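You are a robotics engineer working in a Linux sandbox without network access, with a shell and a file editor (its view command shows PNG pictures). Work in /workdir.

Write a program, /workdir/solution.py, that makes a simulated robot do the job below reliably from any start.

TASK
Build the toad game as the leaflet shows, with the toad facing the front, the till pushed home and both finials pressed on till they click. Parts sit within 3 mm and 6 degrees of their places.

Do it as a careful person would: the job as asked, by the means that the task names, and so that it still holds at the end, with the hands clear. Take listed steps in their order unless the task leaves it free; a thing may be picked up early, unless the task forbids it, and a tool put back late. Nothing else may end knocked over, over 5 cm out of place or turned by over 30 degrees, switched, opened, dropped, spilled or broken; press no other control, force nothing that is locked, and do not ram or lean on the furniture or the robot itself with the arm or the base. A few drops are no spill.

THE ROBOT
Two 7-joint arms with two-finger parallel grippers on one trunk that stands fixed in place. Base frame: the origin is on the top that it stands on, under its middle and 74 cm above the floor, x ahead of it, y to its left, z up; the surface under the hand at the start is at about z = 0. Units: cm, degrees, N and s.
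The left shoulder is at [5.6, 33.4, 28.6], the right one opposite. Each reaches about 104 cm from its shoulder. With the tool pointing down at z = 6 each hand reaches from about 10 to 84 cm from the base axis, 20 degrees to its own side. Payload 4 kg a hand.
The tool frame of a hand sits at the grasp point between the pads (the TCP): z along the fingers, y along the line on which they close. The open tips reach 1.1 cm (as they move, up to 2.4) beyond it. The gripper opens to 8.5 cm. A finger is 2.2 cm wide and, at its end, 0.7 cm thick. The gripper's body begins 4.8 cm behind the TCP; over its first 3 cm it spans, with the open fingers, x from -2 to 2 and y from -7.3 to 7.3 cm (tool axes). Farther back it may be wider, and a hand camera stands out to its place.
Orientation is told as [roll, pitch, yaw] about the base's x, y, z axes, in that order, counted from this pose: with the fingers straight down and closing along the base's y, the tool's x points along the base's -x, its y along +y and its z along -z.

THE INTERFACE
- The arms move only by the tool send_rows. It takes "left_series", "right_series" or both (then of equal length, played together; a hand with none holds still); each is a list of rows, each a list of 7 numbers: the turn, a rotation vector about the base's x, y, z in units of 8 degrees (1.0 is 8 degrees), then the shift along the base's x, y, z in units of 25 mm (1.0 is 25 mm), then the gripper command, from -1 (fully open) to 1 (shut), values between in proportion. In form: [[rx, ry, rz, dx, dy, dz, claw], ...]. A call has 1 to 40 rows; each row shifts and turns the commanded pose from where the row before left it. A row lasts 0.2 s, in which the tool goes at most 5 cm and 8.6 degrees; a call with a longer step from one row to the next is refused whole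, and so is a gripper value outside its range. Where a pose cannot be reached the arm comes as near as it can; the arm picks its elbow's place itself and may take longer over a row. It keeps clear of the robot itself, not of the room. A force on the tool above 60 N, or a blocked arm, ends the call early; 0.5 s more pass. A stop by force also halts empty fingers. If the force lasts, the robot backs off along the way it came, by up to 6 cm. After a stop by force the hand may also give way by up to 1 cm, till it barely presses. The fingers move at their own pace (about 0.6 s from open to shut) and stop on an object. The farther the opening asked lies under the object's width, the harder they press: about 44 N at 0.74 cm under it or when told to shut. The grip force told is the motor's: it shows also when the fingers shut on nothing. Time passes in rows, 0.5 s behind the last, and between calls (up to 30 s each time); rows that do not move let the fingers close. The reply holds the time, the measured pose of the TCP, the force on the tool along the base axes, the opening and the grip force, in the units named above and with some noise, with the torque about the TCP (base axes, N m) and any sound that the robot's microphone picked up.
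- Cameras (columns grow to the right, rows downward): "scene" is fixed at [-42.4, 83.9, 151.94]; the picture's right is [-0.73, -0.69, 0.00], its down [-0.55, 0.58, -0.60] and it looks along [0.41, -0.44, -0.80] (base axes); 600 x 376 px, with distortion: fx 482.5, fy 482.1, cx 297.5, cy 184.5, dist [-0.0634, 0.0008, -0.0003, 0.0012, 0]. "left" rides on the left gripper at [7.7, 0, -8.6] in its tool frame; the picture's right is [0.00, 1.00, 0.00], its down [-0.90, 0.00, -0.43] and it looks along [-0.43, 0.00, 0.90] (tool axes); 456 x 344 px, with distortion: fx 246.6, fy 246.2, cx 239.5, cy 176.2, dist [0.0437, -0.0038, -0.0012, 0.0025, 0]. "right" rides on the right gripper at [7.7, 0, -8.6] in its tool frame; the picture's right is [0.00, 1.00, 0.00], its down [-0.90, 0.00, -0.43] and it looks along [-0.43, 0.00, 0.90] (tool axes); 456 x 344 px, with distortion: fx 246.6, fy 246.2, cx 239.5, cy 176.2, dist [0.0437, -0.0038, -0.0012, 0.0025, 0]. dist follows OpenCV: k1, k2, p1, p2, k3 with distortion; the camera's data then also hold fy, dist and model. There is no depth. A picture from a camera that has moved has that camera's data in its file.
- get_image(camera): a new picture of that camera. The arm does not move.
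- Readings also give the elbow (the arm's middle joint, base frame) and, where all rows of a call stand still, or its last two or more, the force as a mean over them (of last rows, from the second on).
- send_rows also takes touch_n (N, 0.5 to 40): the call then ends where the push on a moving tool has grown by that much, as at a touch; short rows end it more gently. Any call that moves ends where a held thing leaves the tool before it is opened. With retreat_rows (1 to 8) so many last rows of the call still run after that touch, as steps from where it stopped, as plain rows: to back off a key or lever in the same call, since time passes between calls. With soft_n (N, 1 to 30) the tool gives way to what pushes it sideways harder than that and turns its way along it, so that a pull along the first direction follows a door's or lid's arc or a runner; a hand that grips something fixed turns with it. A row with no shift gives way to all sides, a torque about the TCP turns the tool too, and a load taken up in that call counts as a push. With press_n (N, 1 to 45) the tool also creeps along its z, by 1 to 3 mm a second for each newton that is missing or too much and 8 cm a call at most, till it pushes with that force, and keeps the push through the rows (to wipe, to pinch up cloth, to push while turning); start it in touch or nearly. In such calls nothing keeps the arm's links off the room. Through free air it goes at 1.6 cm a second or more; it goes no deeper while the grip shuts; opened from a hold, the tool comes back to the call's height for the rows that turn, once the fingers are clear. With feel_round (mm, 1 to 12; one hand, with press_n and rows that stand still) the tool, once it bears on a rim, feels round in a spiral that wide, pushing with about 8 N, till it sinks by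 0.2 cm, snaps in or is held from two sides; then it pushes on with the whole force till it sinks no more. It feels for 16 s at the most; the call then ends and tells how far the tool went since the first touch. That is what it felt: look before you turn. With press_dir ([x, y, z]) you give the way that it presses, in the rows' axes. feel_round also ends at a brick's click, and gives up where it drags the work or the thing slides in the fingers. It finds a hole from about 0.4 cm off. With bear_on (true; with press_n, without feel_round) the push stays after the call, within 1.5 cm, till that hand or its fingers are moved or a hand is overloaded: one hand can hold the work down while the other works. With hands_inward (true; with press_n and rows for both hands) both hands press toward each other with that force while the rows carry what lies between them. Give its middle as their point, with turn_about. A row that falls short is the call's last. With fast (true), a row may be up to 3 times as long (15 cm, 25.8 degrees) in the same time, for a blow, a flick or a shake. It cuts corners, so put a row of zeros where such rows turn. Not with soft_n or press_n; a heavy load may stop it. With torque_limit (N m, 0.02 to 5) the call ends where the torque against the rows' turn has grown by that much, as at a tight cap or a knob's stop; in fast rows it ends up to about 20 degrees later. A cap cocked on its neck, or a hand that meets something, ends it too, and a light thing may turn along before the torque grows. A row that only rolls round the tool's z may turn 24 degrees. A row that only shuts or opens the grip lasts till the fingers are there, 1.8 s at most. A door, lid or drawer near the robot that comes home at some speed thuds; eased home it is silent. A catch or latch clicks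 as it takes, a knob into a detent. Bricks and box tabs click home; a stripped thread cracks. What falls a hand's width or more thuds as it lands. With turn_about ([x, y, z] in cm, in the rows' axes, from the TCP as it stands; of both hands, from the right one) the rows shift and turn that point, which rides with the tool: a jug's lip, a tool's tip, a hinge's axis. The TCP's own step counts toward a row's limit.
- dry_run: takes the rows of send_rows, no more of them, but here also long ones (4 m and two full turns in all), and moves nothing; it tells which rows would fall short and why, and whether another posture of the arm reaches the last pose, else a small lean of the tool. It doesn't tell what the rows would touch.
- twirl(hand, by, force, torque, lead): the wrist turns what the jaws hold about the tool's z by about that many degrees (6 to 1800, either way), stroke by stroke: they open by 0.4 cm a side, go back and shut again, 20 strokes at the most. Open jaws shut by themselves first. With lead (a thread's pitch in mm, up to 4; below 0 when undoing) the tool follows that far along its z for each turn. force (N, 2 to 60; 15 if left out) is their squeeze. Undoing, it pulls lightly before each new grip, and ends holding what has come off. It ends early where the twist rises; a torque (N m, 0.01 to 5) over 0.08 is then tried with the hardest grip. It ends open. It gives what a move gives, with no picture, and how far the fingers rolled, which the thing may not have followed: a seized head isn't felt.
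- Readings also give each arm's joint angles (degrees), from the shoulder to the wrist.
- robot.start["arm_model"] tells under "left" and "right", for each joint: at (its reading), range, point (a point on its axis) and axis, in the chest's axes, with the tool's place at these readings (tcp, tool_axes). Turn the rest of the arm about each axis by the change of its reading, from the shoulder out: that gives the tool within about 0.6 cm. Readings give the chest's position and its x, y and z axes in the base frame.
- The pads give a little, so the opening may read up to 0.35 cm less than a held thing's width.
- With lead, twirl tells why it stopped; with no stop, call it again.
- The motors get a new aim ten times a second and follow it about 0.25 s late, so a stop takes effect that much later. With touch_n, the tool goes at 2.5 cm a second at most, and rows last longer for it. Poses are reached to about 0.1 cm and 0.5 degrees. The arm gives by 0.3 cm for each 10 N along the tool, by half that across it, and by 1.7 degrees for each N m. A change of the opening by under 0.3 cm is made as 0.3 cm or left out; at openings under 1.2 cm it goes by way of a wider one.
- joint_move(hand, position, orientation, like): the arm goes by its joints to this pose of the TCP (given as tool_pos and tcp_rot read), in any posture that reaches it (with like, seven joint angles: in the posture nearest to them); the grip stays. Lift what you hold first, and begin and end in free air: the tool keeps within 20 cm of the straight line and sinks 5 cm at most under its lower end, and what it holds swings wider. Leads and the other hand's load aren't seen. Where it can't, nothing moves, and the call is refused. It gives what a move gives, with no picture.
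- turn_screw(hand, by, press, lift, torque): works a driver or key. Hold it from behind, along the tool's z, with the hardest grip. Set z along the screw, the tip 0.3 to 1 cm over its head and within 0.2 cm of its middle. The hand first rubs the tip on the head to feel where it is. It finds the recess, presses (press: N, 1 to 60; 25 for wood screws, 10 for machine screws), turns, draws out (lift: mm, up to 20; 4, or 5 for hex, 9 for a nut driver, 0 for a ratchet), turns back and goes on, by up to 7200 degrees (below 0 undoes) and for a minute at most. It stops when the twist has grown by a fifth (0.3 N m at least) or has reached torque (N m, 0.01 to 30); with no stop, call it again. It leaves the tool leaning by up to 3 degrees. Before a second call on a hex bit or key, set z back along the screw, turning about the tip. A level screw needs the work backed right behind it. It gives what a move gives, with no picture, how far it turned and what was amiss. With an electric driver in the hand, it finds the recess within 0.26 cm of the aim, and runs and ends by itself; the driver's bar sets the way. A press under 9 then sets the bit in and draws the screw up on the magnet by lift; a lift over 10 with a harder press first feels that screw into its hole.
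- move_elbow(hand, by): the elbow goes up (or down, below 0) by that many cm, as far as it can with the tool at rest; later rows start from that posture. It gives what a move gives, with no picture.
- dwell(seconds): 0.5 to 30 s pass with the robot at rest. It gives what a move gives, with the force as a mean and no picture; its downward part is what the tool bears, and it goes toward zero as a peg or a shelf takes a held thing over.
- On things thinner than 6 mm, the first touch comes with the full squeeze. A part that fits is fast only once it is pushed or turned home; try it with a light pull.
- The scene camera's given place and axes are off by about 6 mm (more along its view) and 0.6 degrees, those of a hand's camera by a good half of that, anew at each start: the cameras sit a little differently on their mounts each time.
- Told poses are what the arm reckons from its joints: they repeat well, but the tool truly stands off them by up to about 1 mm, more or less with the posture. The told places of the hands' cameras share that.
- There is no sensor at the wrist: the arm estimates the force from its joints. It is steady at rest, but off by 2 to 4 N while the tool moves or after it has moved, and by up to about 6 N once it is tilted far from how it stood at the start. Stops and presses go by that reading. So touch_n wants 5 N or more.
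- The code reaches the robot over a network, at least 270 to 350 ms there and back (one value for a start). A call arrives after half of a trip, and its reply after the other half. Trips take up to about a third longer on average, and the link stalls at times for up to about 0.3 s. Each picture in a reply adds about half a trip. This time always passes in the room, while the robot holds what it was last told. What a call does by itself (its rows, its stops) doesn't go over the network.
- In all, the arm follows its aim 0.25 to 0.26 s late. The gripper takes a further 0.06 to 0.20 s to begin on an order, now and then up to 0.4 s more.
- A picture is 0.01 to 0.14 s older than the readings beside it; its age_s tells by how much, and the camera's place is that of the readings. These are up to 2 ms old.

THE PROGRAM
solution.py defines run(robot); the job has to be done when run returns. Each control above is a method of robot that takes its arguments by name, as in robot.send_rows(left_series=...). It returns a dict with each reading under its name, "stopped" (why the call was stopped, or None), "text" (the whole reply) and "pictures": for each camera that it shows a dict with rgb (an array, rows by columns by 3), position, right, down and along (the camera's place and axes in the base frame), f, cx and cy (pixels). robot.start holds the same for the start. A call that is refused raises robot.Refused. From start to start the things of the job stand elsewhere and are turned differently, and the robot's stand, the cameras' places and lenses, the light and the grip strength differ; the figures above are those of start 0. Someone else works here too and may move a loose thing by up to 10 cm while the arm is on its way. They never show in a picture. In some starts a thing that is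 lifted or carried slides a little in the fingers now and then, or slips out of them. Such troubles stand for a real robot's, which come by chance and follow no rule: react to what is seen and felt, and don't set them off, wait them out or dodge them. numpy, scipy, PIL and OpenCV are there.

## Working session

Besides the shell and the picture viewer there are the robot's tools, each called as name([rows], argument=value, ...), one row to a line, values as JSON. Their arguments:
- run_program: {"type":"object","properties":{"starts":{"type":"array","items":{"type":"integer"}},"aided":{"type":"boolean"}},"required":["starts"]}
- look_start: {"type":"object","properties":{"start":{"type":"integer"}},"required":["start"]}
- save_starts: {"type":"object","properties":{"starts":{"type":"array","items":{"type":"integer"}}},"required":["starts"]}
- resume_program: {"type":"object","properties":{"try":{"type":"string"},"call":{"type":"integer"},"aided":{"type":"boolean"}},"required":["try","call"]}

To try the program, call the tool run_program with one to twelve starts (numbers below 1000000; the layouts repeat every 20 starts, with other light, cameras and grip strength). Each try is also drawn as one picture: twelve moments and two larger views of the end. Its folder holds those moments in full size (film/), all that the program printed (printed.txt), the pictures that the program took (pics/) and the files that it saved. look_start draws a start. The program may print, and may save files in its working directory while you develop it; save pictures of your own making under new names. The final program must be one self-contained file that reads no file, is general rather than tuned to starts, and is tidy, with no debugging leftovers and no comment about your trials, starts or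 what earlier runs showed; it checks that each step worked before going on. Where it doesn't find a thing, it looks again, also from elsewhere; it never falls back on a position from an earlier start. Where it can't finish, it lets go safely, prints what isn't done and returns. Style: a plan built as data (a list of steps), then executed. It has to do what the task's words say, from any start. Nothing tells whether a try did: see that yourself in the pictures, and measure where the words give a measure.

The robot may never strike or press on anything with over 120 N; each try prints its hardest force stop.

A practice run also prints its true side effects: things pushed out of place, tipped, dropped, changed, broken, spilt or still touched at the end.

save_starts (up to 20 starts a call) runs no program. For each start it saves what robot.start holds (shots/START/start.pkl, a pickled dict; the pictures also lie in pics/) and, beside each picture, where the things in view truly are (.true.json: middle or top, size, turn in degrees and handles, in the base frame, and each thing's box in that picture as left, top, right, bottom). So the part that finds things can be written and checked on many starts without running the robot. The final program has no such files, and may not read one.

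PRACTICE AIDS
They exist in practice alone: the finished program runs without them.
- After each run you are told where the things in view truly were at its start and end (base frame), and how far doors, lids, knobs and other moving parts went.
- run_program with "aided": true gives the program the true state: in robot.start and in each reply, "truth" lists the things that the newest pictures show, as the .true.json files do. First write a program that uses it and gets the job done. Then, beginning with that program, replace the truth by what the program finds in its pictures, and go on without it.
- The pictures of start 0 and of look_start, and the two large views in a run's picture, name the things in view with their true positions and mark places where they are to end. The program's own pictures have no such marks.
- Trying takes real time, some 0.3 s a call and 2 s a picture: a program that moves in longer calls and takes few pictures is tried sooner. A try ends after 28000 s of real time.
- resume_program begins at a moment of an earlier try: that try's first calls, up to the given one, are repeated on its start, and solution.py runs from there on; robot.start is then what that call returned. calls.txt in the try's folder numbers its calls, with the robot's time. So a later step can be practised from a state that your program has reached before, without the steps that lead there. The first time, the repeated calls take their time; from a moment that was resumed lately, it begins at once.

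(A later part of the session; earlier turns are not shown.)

```bash
cd /workdir && cat src/d_view.py
```

```text
# ---------------------------------------------------------------------------
# Pictures
# ---------------------------------------------------------------------------

# Each material is a line of tones (log red/green, log blue/green), counted from
# the deck's cream, and the width of that line. Gloss draws a tone toward grey.
MATERIALS = {
    "cream": ([(-0.03, 0.08), (0.07, -0.12)], 0.06),
    "wood": ([(0.24, -0.12), (0.42, -0.5)], 0.06),
    "table": ([(0.3, 0.2), (0.68, -0.22), (0.87, -0.85)], 0.09),
    "brass": ([(0.25, -0.8), (0.5, -1.3), (0.9, -2.2), (0.9, -1.45), (1.4, -1.2)], 0.12),
    "green": ([(-0.6, 0.1), (-0.8, -0.35), (-1.5, -0.25)], 0.18),
    "red": ([(1.0, 0.4), (1.5, 0), (2.4, 0)], 0.15),
    "grey": ([(-0.1, 0.42), (-0.2, 0.55)], 0.1)}
LOOKS = {"tray": "wood", "paper": "grey", "pad": "grey", "red fold": "red", "wood fold": "wood", "rim": "cream"}
CREAM = np.array([0.2, -0.62])
TONE_STEP, TONE_LIMIT = 0.025, 2.5


def material_table():
    """For each tone, the chance of each material."""
    axis = np.arange(-TONE_LIMIT, TONE_LIMIT + TONE_STEP, TONE_STEP)
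    tones = np.stack(np.meshgrid(axis, axis, indexing="ij"), -1)
    scores = []
    for line, width in MATERIALS.values():
        points = np.vstack([np.linspace(a, b, 12) for a, b in zip(line, line[1:])])
        scores.append((1 + (length(tones[:, :, None] - points).min(2) / width) ** 2 / 6) ** -4)
    return np.float32(scores / np.sum(scores, 0))


MATERIAL_TABLE = material_table()


def small_motion(values):
    """A shift (three values) and a turn (three more) as one pose."""
    return shift(values[:3]) @ turn(values[3:6])


def sample(image, pixels):
    """The image's values at pixel places given as rows x columns x 2; zero outside."""
    return cv2.remap(image, pixels.astype(np.float32), None, cv2.INTER_LINEAR)


def fill(canvas, corners, value):
    outline = cv2.convexHull(np.int32(np.clip(corners, -4000, 4000) * 16))
    cv2.fillConvexPoly(canvas, outline, value, shift=4)


def camera_pose(picture):
    pose = shift(picture["position"])
    pose[:3, :3] = Rotation.from_matrix(np.array([picture["right"], picture["down"], picture["along"]]).T).as_matrix()
    return pose


class Camera:
    """What is known of a hand camera: its told mount, that mount's error and its colour cast."""

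    def __init__(self, picture, tool):
        self.mount = inv(tool) @ camera_pose(picture)
        self.error, self.cream = np.eye(4), CREAM


class View:
    """One picture from a hand camera, with the hand as it then stood."""

    def __init__(self, picture, camera, gap, reading):
        self.camera, self.told, self.gap, self.reading = camera, camera_pose(picture), gap, reading
        self.focal = np.array([picture["f"], picture.get("fy", picture["f"])])
        self.centre = np.array([picture["cx"], picture["cy"]])
        self.dist = np.array(picture.get("dist", np.zeros(5)), float)
        self.light = cv2.GaussianBlur(((picture["rgb"].astype(np.float32) + 0.5) / 256) ** 2.2, (0, 0), 0.6)
        logs = np.log(self.light + 0.002)
        self.tones = logs[..., [0, 2]] - logs[..., [1]]
        self.develop()

    def develop(self):
        """Applies the camera's calibration and sorts the pixels by material."""
        self.pose, self.tool = self.told @ self.camera.error, self.told @ inv(self.camera.mount)
        self.eye, self.hand = self.pose[:3, 3], [Body(shape, self.tool) for shape in gripper_shapes(round(self.gap, 1))]
        cells = np.rint((np.clip(self.tones - self.camera.cream, -TONE_LIMIT, TONE_LIMIT) + TONE_LIMIT) / TONE_STEP)
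        chance = dict(zip(MATERIALS, MATERIAL_TABLE[:, cells[..., 0].astype(int), cells[..., 1].astype(int)]))
        brightness = self.light[..., 1]
        deck = np.average(brightness, weights=chance["cream"] * brightness + 1e-9)
        chance["dark"] = 1 / (1 + (brightness / np.float32(0.25 * deck)) ** 4)
        chance["cream"] = chance["cream"] * (1 - chance["dark"])
        total = self.light.sum(2)
        chance["rim"] = 1 / (1 + (0.35 * cv2.dilate(cv2.blur(total, (3, 3)), np.ones((11, 11), np.uint8)) / total) ** 4)
        chance["red fold"], chance["wood fold"] = chance["red"], chance["wood"] + chance["table"] + chance["brass"]
        chance["paper"] = chance["grey"] * np.clip(brightness / 0.1 - 1, 0, 1)
        darkest = cv2.erode(cv2.blur(brightness, (3, 3)), np.ones((25, 25), np.uint8))
        chance["pad"] = (0.3 + 0.7 * chance["grey"]) / (1 + (1.8 * darkest / brightness) ** 6)
        chance["tray"] = chance["wood"] + chance["brass"] + chance["red"]
        chance["brass"] = np.maximum(chance["brass"], 0.45 * np.clip(10 * self.light[..., 0] - 7.5, 0, 1))
        self.chance = chance
        self.open = 1 - self.covered(patches(self.hand), 3)

    def project(self, points):
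        local = (points - self.eye) @ self.pose[:3, :3]
        x, y = np.clip(np.moveaxis(local[..., :2] / np.maximum(local[..., 2:], 1e-3), -1, 0), -3, 3)
        k1, k2, p1, p2, k3 = self.dist
        r = np.minimum(x * x + y * y, 2)
        gain = 1 + r * (k1 + r * (k2 + r * k3))
        return np.stack([x * gain + 2 * p1 * x * y + p2 * (r + 2 * x * x),
                         y * gain + 2 * p2 * x * y + p1 * (r + 2 * y * y)], -1) * self.focal + self.centre

    def covered(self, solids, margin):
        """One where these solids, grown by some pixels, show in the picture, else zero."""
        canvas = np.zeros(self.light.shape[:2], np.float32)
        for solid in solids:
            if np.min((solid.points - self.eye) @ self.pose[:3, 2]) > 1:
                fill(canvas, self.project(solid.points), 1.0)
        return cv2.dilate(canvas, np.ones((2 * margin + 1,) * 2, np.uint8))


# ---------------------------------------------------------------------------
# Finding things by their coloured silhouettes
# ---------------------------------------------------------------------------

Match = namedtuple("Match", "score share seen pose")


class Evidence:
    """What some views show round a place, laid out on a level grid through it.

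    Pixels that the hand or the given solids cover count neither for nor against anything.
    """

    def __init__(self, views, solids, middle, half, cell):
        self.middle, self.cell = np.array(middle, float), cell
        self.half = np.ceil(np.broadcast_to(half, 2) / cell).astype(int)
        xs, ys = (np.arange(-n, n + 1) * cell for n in self.half)
        self.grid = np.stack(np.meshgrid(xs, ys, 0.0), -1)[:, :, 0] + middle
        self.layers = []
        for view in views:
            pixels = view.project(self.grid)
            known = sample(view.open * (1 - view.covered(solids, 1)), pixels)
            if known.any():
                self.layers.append((view, pixels, known, {}))

    @staticmethod
    def votes(layer, colour):
        view, pixels, known, cache = layer
        if colour not in cache:
            cache[colour] = known * (1.75 * sample(view.chance[colour], pixels) - 0.75)
        return cache[colour]

    def agreed(self, colour):
        """Where the views agree on this colour."""
        votes = sum(self.votes(layer, colour) for layer in self.layers)
        seen = sum(layer[2] for layer in self.layers)
        return np.uint8(votes > np.maximum(0.4 * seen, 0.4) * np.ones(self.grid.shape[:2]))

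    def blobs(self, colour, area):
        """Middles of the patches of this colour, the largest first."""
        _, _, stats, middles = cv2.connectedComponentsWithStats(self.agreed(colour))
        areas = stats[:, cv2.CC_STAT_AREA] * self.cell ** 2
        return [self.middle + np.r_[(middles[label] - self.half) * self.cell, 0]
                for label in 1 + np.argsort(-areas[1:]) if areas[label] > area]

    def match(self, group, pose, colours, span):
        """Slides a group of bodies from a pose by up to span; gives the best fit of their colours."""
        drawing = patches(Body(shape, pose @ place) for shape, place in group)
        corners = np.vstack([patch.points for patch in drawing])
        ends = np.cumsum([len(patch.points) for patch in drawing])[:-1]
        steps = np.ceil(np.broadcast_to(span, 2) / self.cell).astype(int)
        total, stencils = np.zeros(2 * steps[::-1] + 1, np.float32), []
        for layer in self.layers:
            eye = layer[0].eye
            cast = eye + (corners - eye) * (eye[2] - self.middle[2]) / np.maximum(eye[2] - corners[:, 2:], 1)
            cells = (cast - self.middle)[:, :2] / self.cell + self.half
            low = np.maximum(np.floor(cells.min(0)), steps).astype(int)
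            high = np.minimum(np.ceil(cells.max(0)) + 1, 2 * self.half + 1 - steps).astype(int)
            if np.any(high <= low):
                continue
            canvas = np.zeros(3 * (high - low)[::-1], np.uint8)
            for patch, corners_here in zip(drawing, np.split(3 * (cells - low) + 1, ends)):
                if patch.normal is None or patch.normal @ (eye - patch.points[0]) > 0:
                    fill(canvas, corners_here, colours.index(patch.colour) + 1 if patch.colour in colours else 0)
            canvas = canvas[1::3, 1::3]
            window = np.s_[low[1] - steps[1]:high[1] + steps[1], low[0] - steps[0]:high[0] + steps[0]]
            for number, colour in enumerate(colours, 1):
                stencil = np.float32(canvas == number)
                if stencil.any():
                    total += cv2.matchTemplate(self.votes(layer, colour)[window], stencil, cv2.TM_CCORR)
            stencils.append((layer[2][window], canvas > 0))
        row, column = np.unravel_index(total.argmax(), total.shape)
        seen = sum(known[row:, column:][:len(used), :len(used.T)][used].sum() for known, used in stencils)
        whole = max((used.sum() for _, used in stencils), default=0)
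        offset = (np.array([column, row]) - steps) * self.cell
        return Match(total.max() * self.cell ** 2, total.max() / (seen + 1), seen / (whole + 1), shift(*offset, 0) @ pose)


# ---------------------------------------------------------------------------
# Measuring things by their edges
# ---------------------------------------------------------------------------

# A shape in a view. Its pose is placing(values), for the values that are to be measured.
Sighting = namedtuple("Sighting", "shape view placing blockers")
Outline = namedtuple("Outline", "points pixels normals weights")
Measure = namedtuple("Measure", "values doubts support")


def outline(shape, pose, view, blockers):
    """The points where a view shows a shape against another colour, or a fold of a wall; their pixels, normals and colours."""
    edges, eye = shape.edges, apply(inv(pose), view.eye)
    rays = eye - edges.points
    facing = np.sort([(unit(rays) * normals).sum(1) for normals in (edges.first, edges.second)], axis=0)
    folds = (facing[0] > 0.12) & np.isin(edges.colours, ("red", "wood")) & ((edges.first * edges.second).sum(1) < 0.5)
    edges = edges._replace(colours=np.char.add(edges.colours, np.where(folds, " fold", "")))
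    chosen = np.flatnonzero(folds | (facing[0] * facing[1] < 0))
    pixels = view.project(apply(pose, edges.points[chosen]))
    chosen = chosen[np.all((pixels > 5) & (pixels < np.array(view.light.shape[1::-1]) - 6), axis=1)]
    points, tangents, first, second, colours = (column[chosen] for column in edges)
    across = np.cross(rays[chosen], tangents)
    beside = points + 0.006 * across * np.sign((across * (first + second)).sum(1, keepdims=True))
    hits = [other.entry(apply(inv(place), view.eye), apply(inv(place) @ pose, np.vstack([points, beside])))
            for other, place in [Body(shape, pose), *blockers]]
    shares, met = (np.array(column) for column in zip(*hits))
    backdrop = np.where(np.isfinite(shares.min(0)), met[shares.argmin(0), np.arange(2 * len(points))], "")
    ranges = length(rays[chosen])
    clear = (shares.min(0)[:len(points)] > 1 - 0.06 / ranges) & (backdrop[len(points):] != colours)
    clear &= length(across) > 0.2 * ranges
    pixels, ahead, outside = (view.project(apply(pose, places[clear])) for places in (
        points, points + 0.01 * tangents, beside))
    normals = unit((ahead - pixels)[:, ::-1] * (1, -1))
    normals *= np.sign(((outside - pixels) * normals).sum(1, keepdims=True))
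    return points[clear], pixels, normals, colours[clear]


def trace(shape, pose, view, blockers, reach):
    """Looks across the expected outline, so many pixels each way, for the edge of the thing's colour."""
    points, pixels, normals, colours = outline(shape, pose, view, blockers)
    offsets, weights = np.zeros(len(points)), np.zeros(len(points))
    steps = np.arange(-reach - 2.5, reach + 2.6, 0.5)
    for colour in set(colours):
        own = colours == colour
        places = pixels[own, None] + steps[:, None] * normals[own, None]
        light, chance = sample(view.light, places), sample(view.chance[colour], places)
        tone = np.exp(np.insert(MATERIALS[LOOKS.get(colour, colour)][0][1] + view.camera.cream, 1, 0))
        rise = light[:, 2:] - light[:, :-2]
        fold = colour.endswith("fold")
        shading = 0.6 if fold else 0.75
        rise = length(rise - shading * (rise @ unit(tone))[..., None] * unit(tone))[:, 3:-3]
        before, peak, after = rise[:, :-2], rise[:, 1:-1], rise[:, 2:]
        fitting = (0.05 + chance[:, :-10]) * (chance[:, 10:] if fold else 1.1 - chance[:, 10:])
        merit = (peak >= before) * (peak > after) * peak * fitting * (1 - 0.4 * (steps[5:-5] / reach) ** 2)
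        best = np.arange(len(merit)), merit.argmax(1)
        bend = np.minimum(before[best] - 2 * peak[best] + after[best], -1e-9)
        offsets[own] = steps[5:-5][best[1]] + np.clip(0.25 * (before[best] - after[best]) / bend, -0.25, 0.25)
        grain = 0.0015 + 0.01 * light.mean((1, 2))
        weights[own] = (merit[best] > 0) * fitting[best] / (1 + (grain / (peak[best] + 1e-9)) ** 2)
    return Outline(points, pixels + offsets[:, None] * normals, normals, weights)


def measure(sightings, spreads, reaches=(5, 2.5, 1.5)):
    """The values at which the shapes' outlines lie on the pictures' edges.

    The spreads tell how far each value is expected to lie from zero.
    """
    spreads = np.array(spreads, float)
    free = np.flatnonzero(spreads)
    values = np.zeros(len(spreads))
    for reach in reaches:
        traces = [trace(shape, placing(values), view, blockers, reach) for shape, view, placing, blockers in sightings]

        def misses(trial):
            return np.concatenate([((s.view.project(apply(s.placing(trial), t.points)) - t.pixels) * t.normals).sum(1)
                                   for s, t in zip(sightings, traces)])

        miss = misses(values)
        slopes = np.array([misses(values + 0.01 * step) - miss for step in np.diag(spreads)[free]]).T / 0.01
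        trust = np.concatenate([t.weights * 300 / (20 + t.weights.sum()) for t in traces])
        change = np.zeros(len(free))
        for width in np.geomspace(reach, 0.25 * reach, 6):
            closeness = 1 / (1 + ((miss + slopes @ change) / width) ** 2) ** 2
            weighted = slopes.T * trust * closeness
            normal = weighted @ slopes + np.eye(len(free))
            change = np.linalg.solve(normal, -weighted @ miss - values[free] / spreads[free])
        values[free] += change * spreads[free]
    doubts = np.zeros(len(spreads))
    doubts[free] = np.sqrt(np.diag(inv(normal))) * spreads[free]
    near = np.abs(miss + slopes @ change) < 1
    return Measure(values, doubts, np.concatenate([t.weights for t in traces])[near].sum() / (len(miss) + 5))


def nudged(body, values):
    """A body's pose after a small motion about its middle, along the base's axes."""
    return about(apply(body.pose, body.shape.middle), small_motion(values)) @ body.pose


def shown(view, error):
    """How things seem to move if a view's camera is off by a small motion."""
    return view.pose @ inv(view.pose @ small_motion(error))


def settle(body, views, spreads, blockers=(), reaches=(5, 2.5, 1.5)):
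    """A body's pose as its edges in the views give it, and how well they support it.

    Several views also tell what is left of the error in the camera's bearing.
    """
    def placing(view, values):
        return shown(view, np.r_[0, 0, 0, values[6:], 0]) @ nudged(body, values)

    sightings = [Sighting(body.shape, view, partial(placing, view), [*view.hand, *blockers]) for view in views]
    bearing = 0.2 if len(views) > 1 else 0
    found = measure(sightings, [*spreads, bearing, bearing], reaches)
    return nudged(body, found.values), found


def follow_wall(shape, view, held, pads, blockers):
    """A wall's pose in the tool frame, in which it may have slid or pivoted; and how well the view supports it.

    The hand sees it edge on, with glare along it: the edges across it fix the pose, those along it only check it.
    """
    points, _, normals, _ = outline(shape, view.tool @ held, view, blockers)
    if len(points) < 8:
        return held, 0
    logs, across = np.log(view.light + 0.05), np.abs(normals[:, 1]) > 0.7
    rises = [length(cv2.Sobel(logs, -1, *order)) for order in ((0, 1), (1, 0))]
    rows, columns = (rise / (rise + 1.2) for rise in rises)
    columns = cv2.dilate(columns, np.ones((1, 3), np.uint8))
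    weights = np.where(across, 0.25, 3 / max(1, np.sum(~across)))
    best = np.zeros(3)
    for spans in (np.s_[-0.2:0.21:0.1, -0.4:2.6:0.1, -12:12.1:0.5], np.s_[-0.12:0.13:0.03, -0.15:0.16:0.025, -0.75:0.8:0.125]):
        trials = best + np.mgrid[spans].reshape(3, -1).T
        pivots = Rotation.from_rotvec(trials[:, 2:] * Y, degrees=True).as_matrix()
        moved = (apply(held, points) - pads) @ pivots.transpose(0, 2, 1) + pads + (trials[:, :2] @ [X, Z])[:, None]
        pixels = view.project(apply(view.tool, moved))
        support = np.where(across, sample(rows, pixels), sample(columns, pixels)) @ weights
        doubt = 0.12 * np.log1p(np.sum((trials * (10, 10, 1)) ** 2, axis=1)) + 7 * trials[:, 0] ** 2
        best = trials[np.argmax(support - doubt)]
    return about(pads, shift(best[0], 0, best[1]) @ turn(Y, best[2])) @ held, support.max() / weights.sum()


def follow_till(shape, view, held, pads, blockers):
    """The same for the till, whose edges show well enough to be traced from a number of guesses."""
    def fit(start, reaches):
        def moved(values):
            return about(pads, small_motion(values)) @ start

        sighting = Sighting(shape, view, lambda values: view.tool @ moved(values), blockers)
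        found = measure([sighting], (0.15, 0.03, 0.15, 0.1, 1.5, 0.1), reaches)
        return moved(found.values), found.support

    def merit(found):
        pose, support = found
        return support - 0.1 * length(apply(pose @ inv(held), pads) - pads) - 0.01 * apart(pose, held)[1]

    starts = [about(pads, shift(-slide * view.tool[2, :3]) @ turn(Y, pivot)) @ held
              for slide in (0, 0.4, 0.8, 1.4) for pivot in (0, -4, 4, -9, 9, -15, 15)]
    return fit(max((fit(start, (5, 2.5)) for start in starts), key=merit)[0], (2.5, 1.5))


def calibrate(camera, views, cabinet):
    """Finds a camera's mount error and colour cast, and the cabinet's pose. False if the views disagree.

    The cabinet fixes the camera's bearing from afar, the hand's own pads from close by.
    """
    def cabinet_pose(number, values):
        arm_error = np.r_[values[12:15], 0, 0, 0] + values[15 + 6 * number:][:6]
        return shown(views[number], values[6:12] + arm_error) @ nudged(cabinet, values)

    def pads_pose(view, values):
        return shown(view, values[6:12]) @ view.tool

    far = [Sighting(CABINET, view, partial(cabinet_pose, number), view.hand) for number, view in enumerate(views)]
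    near = [Sighting(PADS, view, partial(pads_pose, view), ()) for view in views]
    spreads = [1, 1, 0, 0, 0, 3] + [0.4] * 6 + [0.12] * 3 + [0.04] * 6 * len(views)
    for sightings, reaches in (far, (9, 6, 3)), (far + near, (7, 5, 3, 2, 1.5)):
        found = measure(sightings, spreads, reaches)
        if found.support < 0.4:
            return False
        cabinet.pose, camera.error = nudged(cabinet, found.values), camera.error @ small_motion(found.values[6:12])
        for view in views:
            view.develop()
    deck = apply(cabinet.pose, [[(x, y, DECK) for x in np.linspace(-4, 4, 9) for y in (-8, -2, -1, 0, 6, 7, 8)]])
    tones = np.vstack([sample(view.tones, view.project(deck))[sample(view.open, view.project(deck)) > 0.99]
                       for view in views])
    camera.cream = np.median(tones, axis=0)
    for view in views:
        view.develop()
    return True
```

```bash
cd /workdir && cat src/e_scene.py src/k_kin.py
```

```text
# ---------------------------------------------------------------------------
# What is on the table
# ---------------------------------------------------------------------------

class Thing:
    """A part or a piece of the furnishing, and where it was last seen. It is level if it lies in one of its rests."""

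    def __init__(self, kind, pose, level=True):
        self.kind, self.shape, self.pose, self.level, self.lost = kind, kind.shape, pose, level, False

    def __iter__(self):
        return iter((self.shape, self.pose))

    @property
    def middle(self):
        return apply(self.pose, self.shape.middle)


class Fitted(Thing):
    """A part in its seat: it goes where the cabinet goes. It isn't fast while it still needs a push."""

    def __init__(self, kind, seat, cabinet, fast=True):
        self.kind, self.shape, self.seat, self.cabinet, self.fast = kind, kind.shape, seat, cabinet, fast

    @property
    def pose(self):
        return self.cabinet.pose @ self.seat


def solids_of(bodies, above=-np.inf):
    return [patch for patch in patches(bodies) if patch.normal is None and patch.points[:, 2].max() > above]


def best_match(evidence, group, poses, colours, span):
    return max((evidence.match(group, pose, colours, span) for pose in poses), key=lambda match: match.score)


def sharpen(kind, group, match, views, solids, turns):
    """Searches finely round a rough match."""
    radius = kind.shape.radius
    for span in (0.3 * radius, 0.1 * radius):
        middle = apply(match.pose, kind.shape.middle)
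        evidence = Evidence(views, solids, middle, 2 * radius, min(0.25, radius / 22))
        poses = [about(middle, turn(Z, angle)) @ match.pose for angle in turns]
        match, turns = best_match(evidence, group, poses, kind.colours, span), np.divide(turns, 3)
    return match


def resting_poses(kind, views, solids, place):
    """For each way in which a part can rest, the pose near a place that explains the most pixels."""
    group, radius = [Body(kind.shape, SAME)], kind.shape.radius
    for rotation, period in kind.rests:
        rest = resting(kind.shape, rotation)
        evidence = Evidence(views, solids, place + apply(rest, kind.shape.middle), 2.5 * radius + 2, radius / 12)
        poses = [shift(place) @ turn(Z, angle) @ rest for angle in range(0, period, 15)]
        match = best_match(evidence, group, poses, kind.colours, 2 + radius / 4)
        if match.share > 0.1:
            yield sharpen(kind, group, match, views, solids, (-10, -5, 0, 5, 10)).pose


def tumbled_poses(kind, views, solids, place):
    """Poses near a place, turned any way and at any height, that explain its pixels; bred from random ones."""
    shape, random = kind.shape, np.random.default_rng(0)
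    levels = [Evidence(views, solids, place + height * Z, shape.radius + 2, 0.3) for height in np.arange(0.5, 9, 0.5)]
    middle = max(levels, key=lambda level: level.agreed(kind.colours[0]).sum()).middle
    evidence = Evidence(views, solids, middle, 2.5 * shape.radius + 2, shape.radius / 16)

    def matched(pose, span):
        return evidence.match([Body(shape, SAME)], raised_clear(shape, pose, place[2]), kind.colours, span)

    turns = Rotation.random(500, random_state=random).as_rotvec(degrees=True)
    found = [matched(shift(middle) @ turn(vector) @ shift(-shape.middle), 2 + shape.radius / 4) for vector in turns]
    for count, spread in (32, 12), (16, 7), (10, 4), (8, 2):
        found = sorted(found, key=lambda match: -match.score)[:count]
        for number, _ in itertools.product(range(count), range(15)):
            change = spread * random.normal(size=6) * (0, 0, shape.radius / 60, 1, 1, 1)
            trial = matched(nudged(Body(shape, found[number].pose), change), 0.2 * shape.radius)
            found[number] = max(found[number], trial, key=lambda match: match.score)
    return [match.pose for match in found if match.share > 0.2]


def raised_clear(shape, pose, ground):
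    return shift(0, 0, max(0, ground - lowest(shape, pose))) @ pose


def grounded(shape, pose, others):
    """Pictures tell a height badly: this lets a body down, or up, onto what lies just under it."""
    poses = [shift(0, 0, lift) @ pose for lift in np.arange(-1, 1.01, 0.05)]
    free = np.array([min(clearance([Body(shape, pose)], others, 0.1), lowest(shape, pose)) for pose in poses])
    first = np.argmax(free > min(free[-1], 0) - 0.04)
    return poses[first] if first else pose


Guess = namedtuple("Guess", "merit support part")


class Scene:
    """The furnishing, the loose parts and the parts already fitted to the cabinet."""

    def __init__(self):
        self.furnishing, self.loose, self.fitted = {}, [], {}
        self.misses = []    # the tool's poses at which a grip has failed

    @property
    def cabinet(self):
        return self.furnishing["cabinet"].pose

    def game(self):
        """The cabinet and what is fitted to it, in the cabinet's frame."""
        return [Body(CABINET, SAME)] + [Body(part.shape, part.seat) for part in self.fitted.values()]

    def bodies(self, *without):
        things = [*self.furnishing.values(), *self.loose, *self.fitted.values()]
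        return [Body(*thing) for thing in things if thing not in without]

    def ground(self, point):
        """Height of what a part would stand on here."""
        tops = [0.0]
        for name, top in ("board", 0.8), ("rack", 0.8), ("cabinet", DECK):
            if name in self.furnishing:
                shape, pose = self.furnishing[name]
                if np.all(np.abs(apply(inv(pose), point)[:2]) < shape.corners.max(0)[:2]):
                    tops.append(top)
        return max(tops)

    def missing(self):
        known = [part.kind.name for part in [*self.loose, *self.fitted.values()]]
        return [kind for name, kind in KINDS.items() if known.count(name) < kind.count]

    def agreement(self, thing, views, span=0.5):
        """How well the views bear out that a thing is still where it was."""
        radius = thing.shape.radius
        others = solids_of(self.bodies(thing), lowest(*thing) + 1)
        evidence = Evidence(views, others, thing.middle, 2 * radius, min(0.25, radius / 22))
        return evidence.match([Body(thing.shape, SAME)], thing.pose, thing.kind.colours, span)

    def gone(self, thing, views):
        """Whether the views show its place, and there neither its colour nor its edges."""
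        match = self.agreement(thing, views)
        return match.seen > 0.5 and match.share < 0 and match.share + 2 * settle(
            thing, views, (0.15, 0.15, 0.05, 0, 0, 3), self.bodies(thing), (3, 1.5))[1].support < 0

    def offset(self, thing, views):
        """How far to the side of its place the views show a thing."""
        return length(settle(thing, views, (0.3, 0.3, 0, 0, 0, 2), self.bodies(thing))[1].values[:2])

    def seat_part(self, name, part, seat, fast):
        self.loose.remove(part)
        self.fitted[name] = Fitted(part.kind, seat, self.furnishing["cabinet"], fast)

    def unseat(self, name):
        part = self.fitted.pop(name)
        self.loose.append(Thing(part.kind, part.pose))
        self.loose[-1].lost = True

    def find_furnishing(self, kind, views):
        """Searches the whole table for the cabinet, a tray or the leaflet."""
        old = self.furnishing.get(kind.name)
        group = self.game() if kind.shape is CABINET else [Body(kind.shape, SAME)]
        solids = solids_of(self.loose, DECK) if kind.shape is CABINET else solids_of(self.bodies(old))
        if kind.shape is CABINET and any("red" in part.kind.colours for part in self.fitted.values()):
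            kind = replace(kind, colours=["red", "brass", "dark", "green"])     # the walls tint the deck
        x = 58 if kind.shape is LEAFLET else 33
        evidence = Evidence(views, solids, (x, 0, kind.shape.middle[2]), (50, 80), 0.7)
        poses = [shift(x, 0, 0) @ turn(Z, angle) for angle in range(0, kind.rests[0][1], 10)]
        match = best_match(evidence, group, poses, kind.colours, (20, 50))
        flips = [match, match._replace(pose=match.pose @ HALF_TURN)][:1 + (kind.shape is CABINET)]
        match = max((sharpen(kind, group, flip, views, solids, (-6, -3, 0, 3, 6)) for flip in flips),
                    key=lambda flip: flip.score)
        if match.share > 0.05 and match.seen > 0.3:
            rim_near = kind.shape is BOARD and match.pose[0, 1] < 0
            thing = self.furnishing.setdefault(kind.name, Thing(kind, SAME))
            thing.pose, thing.lost = match.pose @ HALF_TURN if rim_near else match.pose, False
            return True
        return False

    def find_parts(self, views, around, fallen=False):
        """Searches round a place for the parts whose whereabouts aren't known, the best fits first.

        Parts that have fallen may also lie in their seats, or aslant on other things.
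        """
        for colour in "red", "brass":
            while wanted := [kind for kind in self.missing() if kind.colours[0] == colour]:
                spots = self.spots(views, colour, around)[:2 * len(wanted) + 3]
                guesses = [self.guess(Thing(kind, pose), views) for spot in spots for kind in wanted
                           for pose in resting_poses(kind, views, *spot)]
                guesses += [self.guess(Thing(step.kind, self.cabinet @ step.seat), views) for step in PLAN
                            if fallen and step.kind in wanted and step.name not in self.fitted]
                if fallen and not any(guess.support > 0.6 and guess.merit > 0 for guess in guesses):
                    guesses += [self.guess(Thing(kind, pose, level=False), views) for spot in spots[:2] for kind in wanted
                                for pose in tumbled_poses(kind, views, *spot)]
                count = len(self.loose)
                for merit, support, part in sorted(guesses, key=lambda guess: -guess.merit):
                    if part.kind in self.missing() and support > 0.35 and self.guess(part, views).merit > 0.6 * merit > 0:
                        self.loose.append(part)
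                if len(self.loose) == count:
                    break

    def guess(self, part, views):
        """Rates a part's pose by the pixels that it explains and by how well its edges fit."""
        support = self.refine(part, views) - (0 if part.level else 0.08)
        match = self.agreement(part, views)
        return Guess(match.score * support ** 2 * (match.seen > 0.5), support, part)

    def spots(self, views, colour, around):
        """Places with pixels of a colour that nothing known explains, each with the solids that may hide it."""
        found = []
        for level in 0, DECK:
            solids = solids_of(self.bodies(), level + 1) + solids_of(self.loose)
            for place in Evidence(views, solids, (*around[:2], level + 2), 22, 0.25).blobs(colour, 1):
                if abs(self.ground(place) - level) < 1:
                    found.append((solids, np.r_[place[:2], self.ground(place)]))
        return found

    def refine(self, thing, views):
        """Brings a thing's pose in line with its edges; gives how well they support it."""
        others = self.bodies(thing)
        if not thing.level and len(views) > 1:
            thing.pose = grounded(thing.shape, settle(thing, views, (0.4, 0.4, 0.4, 8, 8, 8), others)[0], others)
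        thing.pose, found = settle(thing, views, (0.4, 0.4, 0, 0, 0, 10), others)
        return found.support
# ---------------------------------------------------------------------------
# Arm kinematics
# ---------------------------------------------------------------------------

class Chain:
    """The joints of one arm, used to choose postures well inside their ranges."""

    REST = np.array([0.0, 20, -30, 90, 0, 70, 0])
    PULL = np.array([0.02, 0.1, 1.0, 0.0, 0.1, 0.05, 0.0])
    MARGIN = np.array([15.0, 15, 15, 5, 15, 8, 14])

    def __init__(self, model, chest):
        self.zero = np.array(model["at"])
        self.low, self.high = np.array(model["range"]).T
        self.points = apply(chest, model["point"])
        self.axes = unit(np.array(model["axis"]) @ chest[:3, :3].T)
        tool = shift(model["tcp"])
        tool[:3, :3] = Rotation.from_matrix(np.array(model["tool_axes"]).T).as_matrix()
        self.tool = chest @ tool

    def forward(self, angles):
        """Tool pose, and a point and an axis for each joint."""
        motion, points, axes = np.eye(4), [], []
        for point, axis, angle in zip(self.points, self.axes, angles - self.zero):
            points.append(apply(motion, point))
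            axes.append(motion[:3, :3] @ axis)
            step = turn(axis, angle)
            step[:3, 3] = point - step[:3, :3] @ point
            motion = motion @ step
        return motion @ self.tool, np.array(points), np.array(axes)

    def follow(self, goal, angles, relax=False):
        """Angles near the given ones that come close to the goal, and whether they are a valid answer.

        With relax, the spare freedom moves the arm toward its rest posture.
        """
        low, high = self.low + self.MARGIN, self.high - self.MARGIN
        for _ in range(60):
            pose, points, axes = self.forward(angles)
            error = np.r_[goal[:3, 3] - pose[:3, 3], rotvec(goal @ inv(pose)) / 2]
            jacobian = np.c_[np.radians(np.cross(axes, pose[:3, 3] - points)), axes / 2].T
            excess = np.clip(angles, low, high) - angles
            pull = self.PULL * 1e-3 * relax
            stiff = 0.05 * (excess != 0) * relax
            step = np.linalg.solve(30 * jacobian.T @ jacobian + np.diag(pull + stiff + 1e-3),
                                   30 * jacobian.T @ error + pull * (self.REST - angles) + stiff * excess)
            angles = angles + step * min(1, 25 / np.abs(step).max(initial=1e-9))
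            if np.abs(step).max() < 0.3:
                break
        inside = np.all((angles > self.low + 1) & (angles < self.high - 1))
        return angles, inside and length(error) < 0.3

    def postures(self, goal):
        """Easy postures that reach the goal, the easiest first."""
        wrist = goal[:3, 3] - 31 * goal[:3, 2] - self.points[1]
        seed = self.REST.copy()
        seed[0] = self.zero[0]
        _, points, axes = self.forward(seed)
        seed[0] += axes[0, 2] * ((heading(wrist) - heading(points[5] - points[1]) + 180) % 360 - 180)
        pose, _, axes = self.forward(seed)
        roll = rotvec(align(goal[:3, 2], pose[:3, 2]) @ goal @ inv(pose)) @ axes[6]
        answers = [self.follow(goal, np.r_[seed[:6], last], relax=True)
                   for last in (roll - 360, roll, roll + 360) if abs(last) < 235]
        return sorted((angles for angles, valid in answers if valid), key=self.strain)

    def strain(self, angles):
        room = np.minimum(angles - self.low, self.high - angles) / self.MARGIN
        straight_wrist = max(0, 1 - abs(angles[5]) / 20)
        return (self.PULL @ ((angles - self.REST) / 90) ** 2
                + np.sum(np.maximum(0, 1.3 - room) ** 2) + 2 * straight_wrist)
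```

```bash
cd /workdir && cat src/l_arm.py src/m_plan.py
```

```text
# ---------------------------------------------------------------------------
# One arm
# ---------------------------------------------------------------------------

OPEN, SHUT = 8.5, 0.0
TOUCH = 7       # the force that counts as a touch


class Setback(Exception):
    """Something didn't go as planned."""


def raised(pose, height):
    """The pose, lifted to at least this height."""
    return shift(0, 0, max(0, height - pose[2, 3])) @ pose


def between(start, goal, pace):
    """Poses that lead from one pose to another in steps of a row."""
    distance, angle = apart(start, goal)
    count = int(np.ceil(max(distance / pace, angle / 7.5, 1)))
    return [blend(start, goal, share) for share in np.arange(1, count + 1) / count]


class Arm:
    """Moves a hand and keeps its latest readings.

    `tool` is the measured pose and `sent` the pose that the arm has been told to hold.
    A part in the hand is `part`, held by `grip`.
    """

    def __init__(self, robot, side):
        self.robot, self.side = robot, side
        self.outward = 1 if side == "left" else -1
        self.opening, self.parked = OPEN, False
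        self.part = self.grip = self.other = None
        self.offset = np.zeros(3)
        self.read(robot.start)
        chest = shift(robot.start["chest position"])
        chest[:3, :3] = np.array(robot.start["chest axes"]).T
        self.chain = Chain(robot.start["arm_model"][side], chest)
        self.camera = Camera(robot.start["pictures"][side], self.tool)

    def read(self, reply, sent=None):
        self.tool = shift(reply[f"{self.side}_tool_pos"] + self.offset)
        self.tool[:3, :3] = Rotation.from_euler("xyz", reply[f"{self.side}_tcp_rot"], degrees=True).as_matrix()
        self.sent = self.tool = self.tool @ DOWN
        self.angles = np.array(reply[f"{self.side}_joint angles"])
        self.gap, self.force = reply[f"{self.side}_finger_gap"], np.array(reply[f"{self.side}_ft_force"])
        self.stopped = reply["stopped"]
        self.heard = " ".join(line for line in reply["text"].splitlines() if line.startswith("heard"))
        if sent is not None and not self.stopped and self.at(sent, 0.25, 0.7):
            self.sent = shift((self.tool - sent)[:3, 3] / 2) @ sent
        if self.part:
            self.part.pose = self.tool @ inv(self.grip.tool)
            if self.gap < 0.25:
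                name, self.part.lost, self.part = self.part.kind.name, True, None
                raise Setback(f"the {name} slipped out of the fingers")

    def look(self):
        return View(self.robot.get_image(camera=self.side)["pictures"][self.side], self.camera, self.gap, self.tool)

    def reconcile(self, views):
        """The tool's readings are off by a fixed shift. Views with the hand turned tell it from the camera's mount."""
        rows = np.vstack([np.c_[view.reading[:3, :3], X, Y] for view in views])
        answer = np.linalg.lstsq(rows, np.ravel([(view.told - view.reading)[:3, 3] for view in views]), rcond=None)[0]
        turns = Rotation.from_matrix([view.reading[:3, :3].T @ view.told[:3, :3] for view in views])
        self.camera.mount = shift(answer[:3]) @ turn(turns.mean().as_rotvec(degrees=True))
        offset = np.r_[answer[3:], 0]
        self.offset, self.tool, self.sent = self.offset + offset, shift(offset) @ self.tool, shift(offset) @ self.sent
        for view in views:
            view.develop()

    def at(self, pose, distance=0.5, angle=1.0):
        return np.all(np.less(apart(self.tool, pose), (distance, angle)))

    def fits(self, grip):
        """Whether the fingers stand as they do on a part that is so gripped."""
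        return abs(self.gap - grip.width + 0.05) < (0.45 if grip.rough else 0.22)

    def play(self, poses, **options):
        """Sends the hand through poses that lie a row apart. False if it was stopped or fell short."""
        for first in range(0, len(poses), 40):
            chunk = poses[first:first + 40]
            rows = [[*(rotvec(b @ inv(a)) / 8).tolist(), *((b - a)[:3, 3] / 2.5).tolist(), 1 - 2 * self.opening / OPEN]
                    for a, b in zip([self.sent] + chunk, chunk)]
            self.read(self.robot.send_rows(**{f"{self.side}_series": rows}, **options), chunk[-1])
            if self.stopped or not self.at(chunk[-1], 2, 3):
                return False
        return True

    def glide(self, goal, pace=3.5, **options):
        return self.play(between(self.sent, goal, pace), **options)

    def go(self, goal, pace=3.5, **options):
        """Goes straight to a pose in free air."""
        if self.glide(goal, pace, **options) and not self.at(goal, 0.25) and length(self.force) < TOUCH + 2:
            self.glide(goal, pace, **options)
        if self.stopped or not self.at(goal):
            raise Setback(f"the {self.side} hand didn't get where it was sent")

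    def move(self, offset, pace=3.5):
        self.go(shift(offset) @ self.sent, pace)

    def feel(self, goal, pace=0.4, touch=TOUCH):
        """Goes toward a pose till the hand meets something; a touch that gives way again doesn't count."""
        for _ in range(4):
            before = self.tool
            if self.glide(goal, pace, touch_n=touch) or self.at(before, 0.08):
                break

    def press(self, force, rows=3, **options):
        """Pushes along the tool, then lets the push off."""
        self.play([self.sent] * rows, press_n=force, **options)
        heard = self.heard
        self.glide(self.sent @ shift(0, 0, -0.03 * force - 0.3), 1)
        return heard

    def close_in(self, goal):
        """Goes to a pose nearby as exactly as the arm can. It skips very small steps, hence the detours."""
        self.go(goal, 1.5)
        for _ in range(3):
            error = goal - self.tool
            if length(error[:2, 3]) > 0.06 or abs(error[2, 3]) > 0.1 or abs(rotvec(inv(goal) @ self.tool)[2]) > 0.15:
                self.play([shift(0, 0, 0.2) @ goal @ turn(Z, 0.7), goal])

    def set_fingers(self, opening):
        self.opening = min(opening, OPEN)
        self.play([self.sent])

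    def swing(self, goal):
        """Poses that lead straight to the goal, rolling the way that ends in an easy posture; and that posture."""
        postures = self.chain.postures(goal)
        if not postures:
            raise Setback(f"a place is out of the {self.side} arm's reach")
        posture = min(postures, key=lambda angles: self.chain.strain(angles) + abs(angles[6] - self.angles[6]) / 300)
        unrolled = align(self.sent[:3, 2], goal[:3, 2]) @ self.sent
        unrolled[:3, 3] = goal[:3, 3]
        wanted = posture[6] - self.chain.follow(unrolled, self.angles)[0][6]
        roll = rotvec(inv(unrolled) @ goal)[2]
        roll += 360 * np.round((wanted * self.chain.axes[6] @ self.chain.tool[:3, 2] - roll) / 360)
        distance, angle = apart(self.sent, unrolled)
        shares = np.linspace(0, 1, 2 + int(max(distance / (3.5 if self.part else 4.3), np.hypot(angle, roll) / 7.4)))
        return [blend(self.sent, unrolled, share) @ turn(Z, roll * share) for share in shares], posture

    def strain(self, tool):
        """How awkward a pose is for this arm."""
        postures = self.chain.postures(tool)
        return self.chain.strain(postures[0]) + max(0, -self.outward * tool[1, 3]) / 25 if postures else np.inf

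    def cramped(self, posture):
        return self.chain.strain(self.angles) > self.chain.strain(posture) + 1.2

    def twisted(self):
        """Whether the shoulder is wound so far from rest that rows would soon meet a joint's limit."""
        return abs(self.angles[2] - Chain.REST[2]) > 95 or abs(self.angles[0]) > 135

    def rearrange(self, goal, posture):
        """Goes by the joints, to take up an easy posture."""
        orientation = Rotation.from_matrix((goal @ DOWN)[:3, :3]).as_euler("xyz", degrees=True)
        self.read(self.robot.joint_move(hand=self.side, position=goal[:3, 3].tolist(),
                                        orientation=orientation.tolist(), like=posture.tolist()))


# ---------------------------------------------------------------------------
# Choosing grips and ways
# ---------------------------------------------------------------------------

# A way to take or leave a part: its pose and the fingers' opening there. It is
# left on the "table", in its "seat" or in the other "hand", which takes a twin of it by a grip.
Hold = namedtuple("Hold", "cost pose opening place twin grip", defaults=["table", None, None])
Carry = namedtuple("Carry", "cost arm part grip source")
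Push = namedtuple("Push", "cost arm tool way")
LIFTS = (0.4, 1.5, 3, 6, 10)
OVER_GAME = 24      # a height at which the hand is over the game
CLEAR_HEIGHT = 34   # and one at which it is over everything with any part
STEEPEST = 56       # the most that the hand leans near the table
AJAR = 0.8          # how far from home the till is let go
GAP = 0.35          # between a part and the cabinet when they are lined up
MOST_STRAIN = 12


def cheapest(options):
    return min(filter(None, options), key=lambda option: option.cost, default=None)


def hands(tools, gap):
    return [Body(shape, tool) for tool in tools for shape in gripper_shapes(round(gap, 1))]


def room(tools, gap, obstacles, enough=0.6):
    """How far the hand stays from the table and the obstacles at these poses; its body needs more."""
    least = enough
    for shape, margin in zip(gripper_shapes(round(gap, 1)), (0, 0.35)):
        bodies = [Body(shape, tool) for tool in tools]
        least = min(least, clearance(bodies, obstacles, enough + margin) - margin,
                    min(lowest(*body) for body in bodies) - margin)
    return least


def way_out(tool):
    """The steepest direction in which the open fingers leave a part without pushing it."""
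    return unit(Z - tool[2, 1] * tool[:3, 1])


class Planner:
    """Finds how a part gets to its seat: straight, or set down or handed over on the way.

    It remembers what it has worked out, so it serves for one state of the scene only.
    """

    def __init__(self, scene, arms, part, step, cabinet):
        self.arms, self.part, self.step, self.cabinet, self.misses = arms, part, step, cabinet, scene.misses
        self.around = scene.bodies(part, scene.furnishing["cabinet"], *scene.fitted.values()) + [Body(STAND, SAME)]
        self.obstacles = self.around + [Body(shape, cabinet @ place) for shape, place in scene.game()]
        self.known = {}

    def remembered(self, work, *arguments):
        key = (work.__name__, *(item.round(2).tobytes() if isinstance(item, np.ndarray) else item for item in arguments))
            self.known[key] = work(*arguments)

    def hold(self, arm, pose, grip):
        """How the hand takes or leaves the part at this pose, from above; None if it can't."""
        tool = pose @ grip.tool
        lean = slope(-tool[:3, 2])
        if lean > STEEPEST or room([tool], grip.width, self.obstacles) < 0.06:
            return None
        way = [shift(lift * way_out(tool)) @ tool for lift in LIFTS]
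        for play in 0.8, 0.5, 0.3, 0.15:
            opening = min(grip.width + 2 * play, OPEN)
            free = room(way, opening, self.obstacles + [Body(self.part.shape, pose)])
            if free > min(0.5 * play, 0.25) and room([tool], opening, self.obstacles) > 0.04:
                cost = max(arm.strain(tool), arm.strain(raised(tool, OVER_GAME))) + (lean / 40) ** 2 + 0.3 / free
                missed = sum(np.all(np.less(apart(tool, miss), (1, 20))) for miss in self.misses)
                return Hold(cost + 2 * abs(tool[2, 1]) + 2 * missed, pose, opening) if cost < MOST_STRAIN else None
        return None

    def seating(self, arm, grip):
        """The best way to bring the part, so held, into its seat."""
        def option(seat):
            if self.part.shape is not TILL:
                hold = self.hold(arm, self.cabinet @ seat, grip)
                return hold and hold._replace(place="seat")
            way = [self.cabinet @ shift(np.add(self.step.gates[0], (0, y, 0))) @ seat for y in (-GAP, 1, 3, 6 - AJAR)]
            first, last = self.hold(arm, way[0], grip), self.hold(arm, way[-1], grip)
            free = clearance([Body(TILL, pose) for pose in way], self.around, 1)
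            if first and last and free > 0.2:
                return Hold(max(first.cost, last.cost) + 0.3 / free, self.cabinet @ seat, last.opening, "seat")
            return None

        return None if grip.rough else cheapest(option(self.step.seat @ twin) for twin in self.part.kind.twins)

    def can_seat(self):
        return any(self.onward(arm, grip, 1) for arm in self.arms for grip in self.part.kind.grips)

    def spots(self, arm):
        """Free places on an arm's side of the table, the roomy and near ones first."""
        places = np.array(list(itertools.product(range(15, 56, 4), arm.outward * np.arange(-12, 61, 4), [0.0])))
        free = np.min([shape.distance(apply(inv(pose), places + 0.4 * Z)) for shape, pose in self.obstacles], 0)
        feet = np.vstack([apply(pose, shape.corners)[:, :2] for shape, pose in self.obstacles])
        sides = ConvexHull(feet).equations      # the table reaches at least as far as the things on it
        free = np.minimum(free, 4 - np.max(places[:, :2] @ sides[:, :2].T + sides[:, 2], axis=1))
        free -= min(self.part.shape.radius, 6)
        merit = np.minimum(free, 6) - 0.12 * length(places - self.part.middle) - 0.2 * np.abs(places[:, 0] - 39)
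        chosen = []
        for index in np.argsort(-merit):
            if free[index] > 0 and all(length(places[index] - place) > 9 for place in chosen):
                chosen.append(places[index])
        return chosen[:4]

    def layings(self, arm, grip, rotation):
        """Ways to set the part down so turned, each with the pose in which it then comes to rest."""
        kind, rest = self.part.kind, resting(self.part.shape, rotation)
        back = -(rest @ grip.tool)[:3, 2]
        rock = np.clip(slope(back) - 42, 0, kind.steady if slope(rest[:3, 2]) < 1 else 0)
        rocked = shift(0, 0, 0.1) @ resting(kind.shape, turn(unit(np.cross(back, Z)), rock) @ rotation)
        for spot in self.remembered(self.spots, arm) if slope(back) - rock < STEEPEST else []:
            places = [shift(spot) @ turn(Z, angle) for angle in range(0, 360, 45)]
            options = [(self.hold(arm, place @ rocked, grip), place @ rest) for place in places
                       if clearance([Body(kind.shape, place @ rest)], self.obstacles, 1.1) > 1]
            yield from sorted((option for option in options if option[0]), key=lambda option: option[0].cost)

    def staging(self, arm, grip, carries):
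        """Where to set down the part, so held, to get it to its seat in so many more carries."""
        best = None
        for rotation, _ in self.part.kind.rests:
            for hold, landing in itertools.islice(self.layings(arm, grip, rotation), 10):
                if carry := self.remembered(self.carry, landing, carries):
                    best = cheapest([best, hold._replace(cost=hold.cost + carry.cost / 2)])
                    if carry.cost < 3 * carries:
                        break
            if best:
                break
        return best

    def riddance(self, arm, grip):
        """Where to set down the part at all: as it can lie, or else as it hangs from the hand."""
        hanging = DOWN @ inv(grip.tool) @ shift(grip.tool[:3, 3])
        for rotation in [rest[0] for rest in self.part.kind.rests] + [hanging]:
            for hold, _ in self.layings(arm, grip, rotation):
                return hold
        return None

    def handover(self, giver, grip):
        """Where to hold out the part so that the other hand takes it by a grip that serves for the seat."""
        taker, opening, options = giver.other, 4.0, []
        giving = hands([grip.tool @ shift(0, 0, -back) for back in (0, 4, 8)], min(grip.width + 1.6, OPEN))
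        for wanted, twin in itertools.product(self.part.kind.grips, self.part.kind.twins):
            tool = twin @ wanted.tool
            taking = hands([tool @ shift(0, 0, -back) for back in (0, 4, 8)], opening)
            if not options and self.onward(taker, wanted, 1) and clearance(taking, giving, 2.1) > 2:
                spread = align(tool[:3, 2] - grip.tool[:3, 2], giver.outward * Y)
                for y, roll in itertools.product((-20, 0, 20), range(0, 360, 45)):
                    pose = shift(38, y, 26) @ turn(Y, roll) @ spread @ shift(-self.part.shape.middle)
                    bodies = [Body(shape, pose @ place) for shape, place in [*giving, *taking, (self.part.shape, SAME)]]
                    if min(lowest(*body) for body in bodies) > 5 and clearance(bodies, self.obstacles, 3.1) > 3:
                        cost = giver.strain(pose @ grip.tool) + taker.strain(pose @ tool) + pose[2, :3] @ tool[:3, 2]
                        options.append(Hold(cost + 4, pose, opening, "hand", twin, wanted))
        return cheapest(option for option in options if option.cost < MOST_STRAIN)

    def onward(self, arm, grip, carries):
        """Where the part, so held, is to go next to be in its seat after so many carries."""
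        key = arm, grip.tool.round(2).tobytes(), grip.rough, carries
            self.known[key] = self.seating(arm, grip) if carries == 1 else self.staging(arm, grip, carries - 1)
            if carries == 2 and self.part.shape.radius > 8 and not self.known[key]:
                self.known[key] = self.handover(arm, grip)

    def carry(self, pose, carries):
        """The first of so many carries that take the part from this pose to its seat, or None."""
        takings, best = [], None
        for arm, grip in itertools.product(self.arms, self.part.kind.grips):
            if arm.outward * pose[1, 3] > -15 and (carries > 1 or self.onward(arm, grip, 1)):
                hold = cheapest(self.hold(arm, pose @ twin, grip) for twin in self.part.kind.twins)
                takings += [Carry(hold.cost + grip.effort + arm.parked, arm, self.part, grip, hold)] if hold else []
        for taking in sorted(takings, key=lambda taking: taking.cost):
            if (not best or carries == 1) and (target := self.onward(taking.arm, taking.grip, carries)):
                best = cheapest([best, taking._replace(cost=taking.cost + target.cost)])
        return best

    def nudging(self):
        """How the shut fingers push the part off to where it can be gripped, or at least elsewhere."""
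        (shape, pose), middle, pushes = self.part, self.part.middle, []
        points = apply(pose, shape.skin)
        for yaw, height in itertools.product(range(0, 360, 30), points[:, 2].min() + np.array([0.25, 0.8, 1.4])):
            along, across = ((points - middle) @ turn(Z, yaw)[:3, :2]).T
            ahead, met = turn(Z, yaw)[:3, 0], (np.abs(across) < 1) & (points[:, 2] > height + 0.3)
            if met.any() and clearance([Body(shape, shift(d * ahead + 0.3 * Z) @ pose) for d in (1, 2.5, 4)], self.obstacles, 1) > 0:
                start = shift(*(middle + (along[met].min() - 1.6) * ahead)[:2], height + fingertip(SHUT))
                for tool in (start @ turn(Z, yaw + roll) @ DOWN for roll in range(0, 360, 90)):
                    down = [shift(0, 0, lift) @ tool for lift in (0, *LIFTS)]
                    if (room([shift(d * ahead) @ tool for d in (1.5, 3, 4.5)], SHUT, self.obstacles) > 0.1
                            and room(down, SHUT, [*self.obstacles, self.part]) > 0.1):
                        pushes += [Push(arm.strain(tool) + height, arm, tool, 4.5 * ahead) for arm in self.arms]
        pushes = sorted((push for push in pushes if push.cost < MOST_STRAIN + middle[2]), key=lambda push: push.cost)
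        helpful = (push for carries in (1, 2, 3) for push in pushes
                   if self.remembered(self.carry, shift(0.8 * push.way) @ pose, carries))
        return next(itertools.chain(helpful, pushes), None)
```

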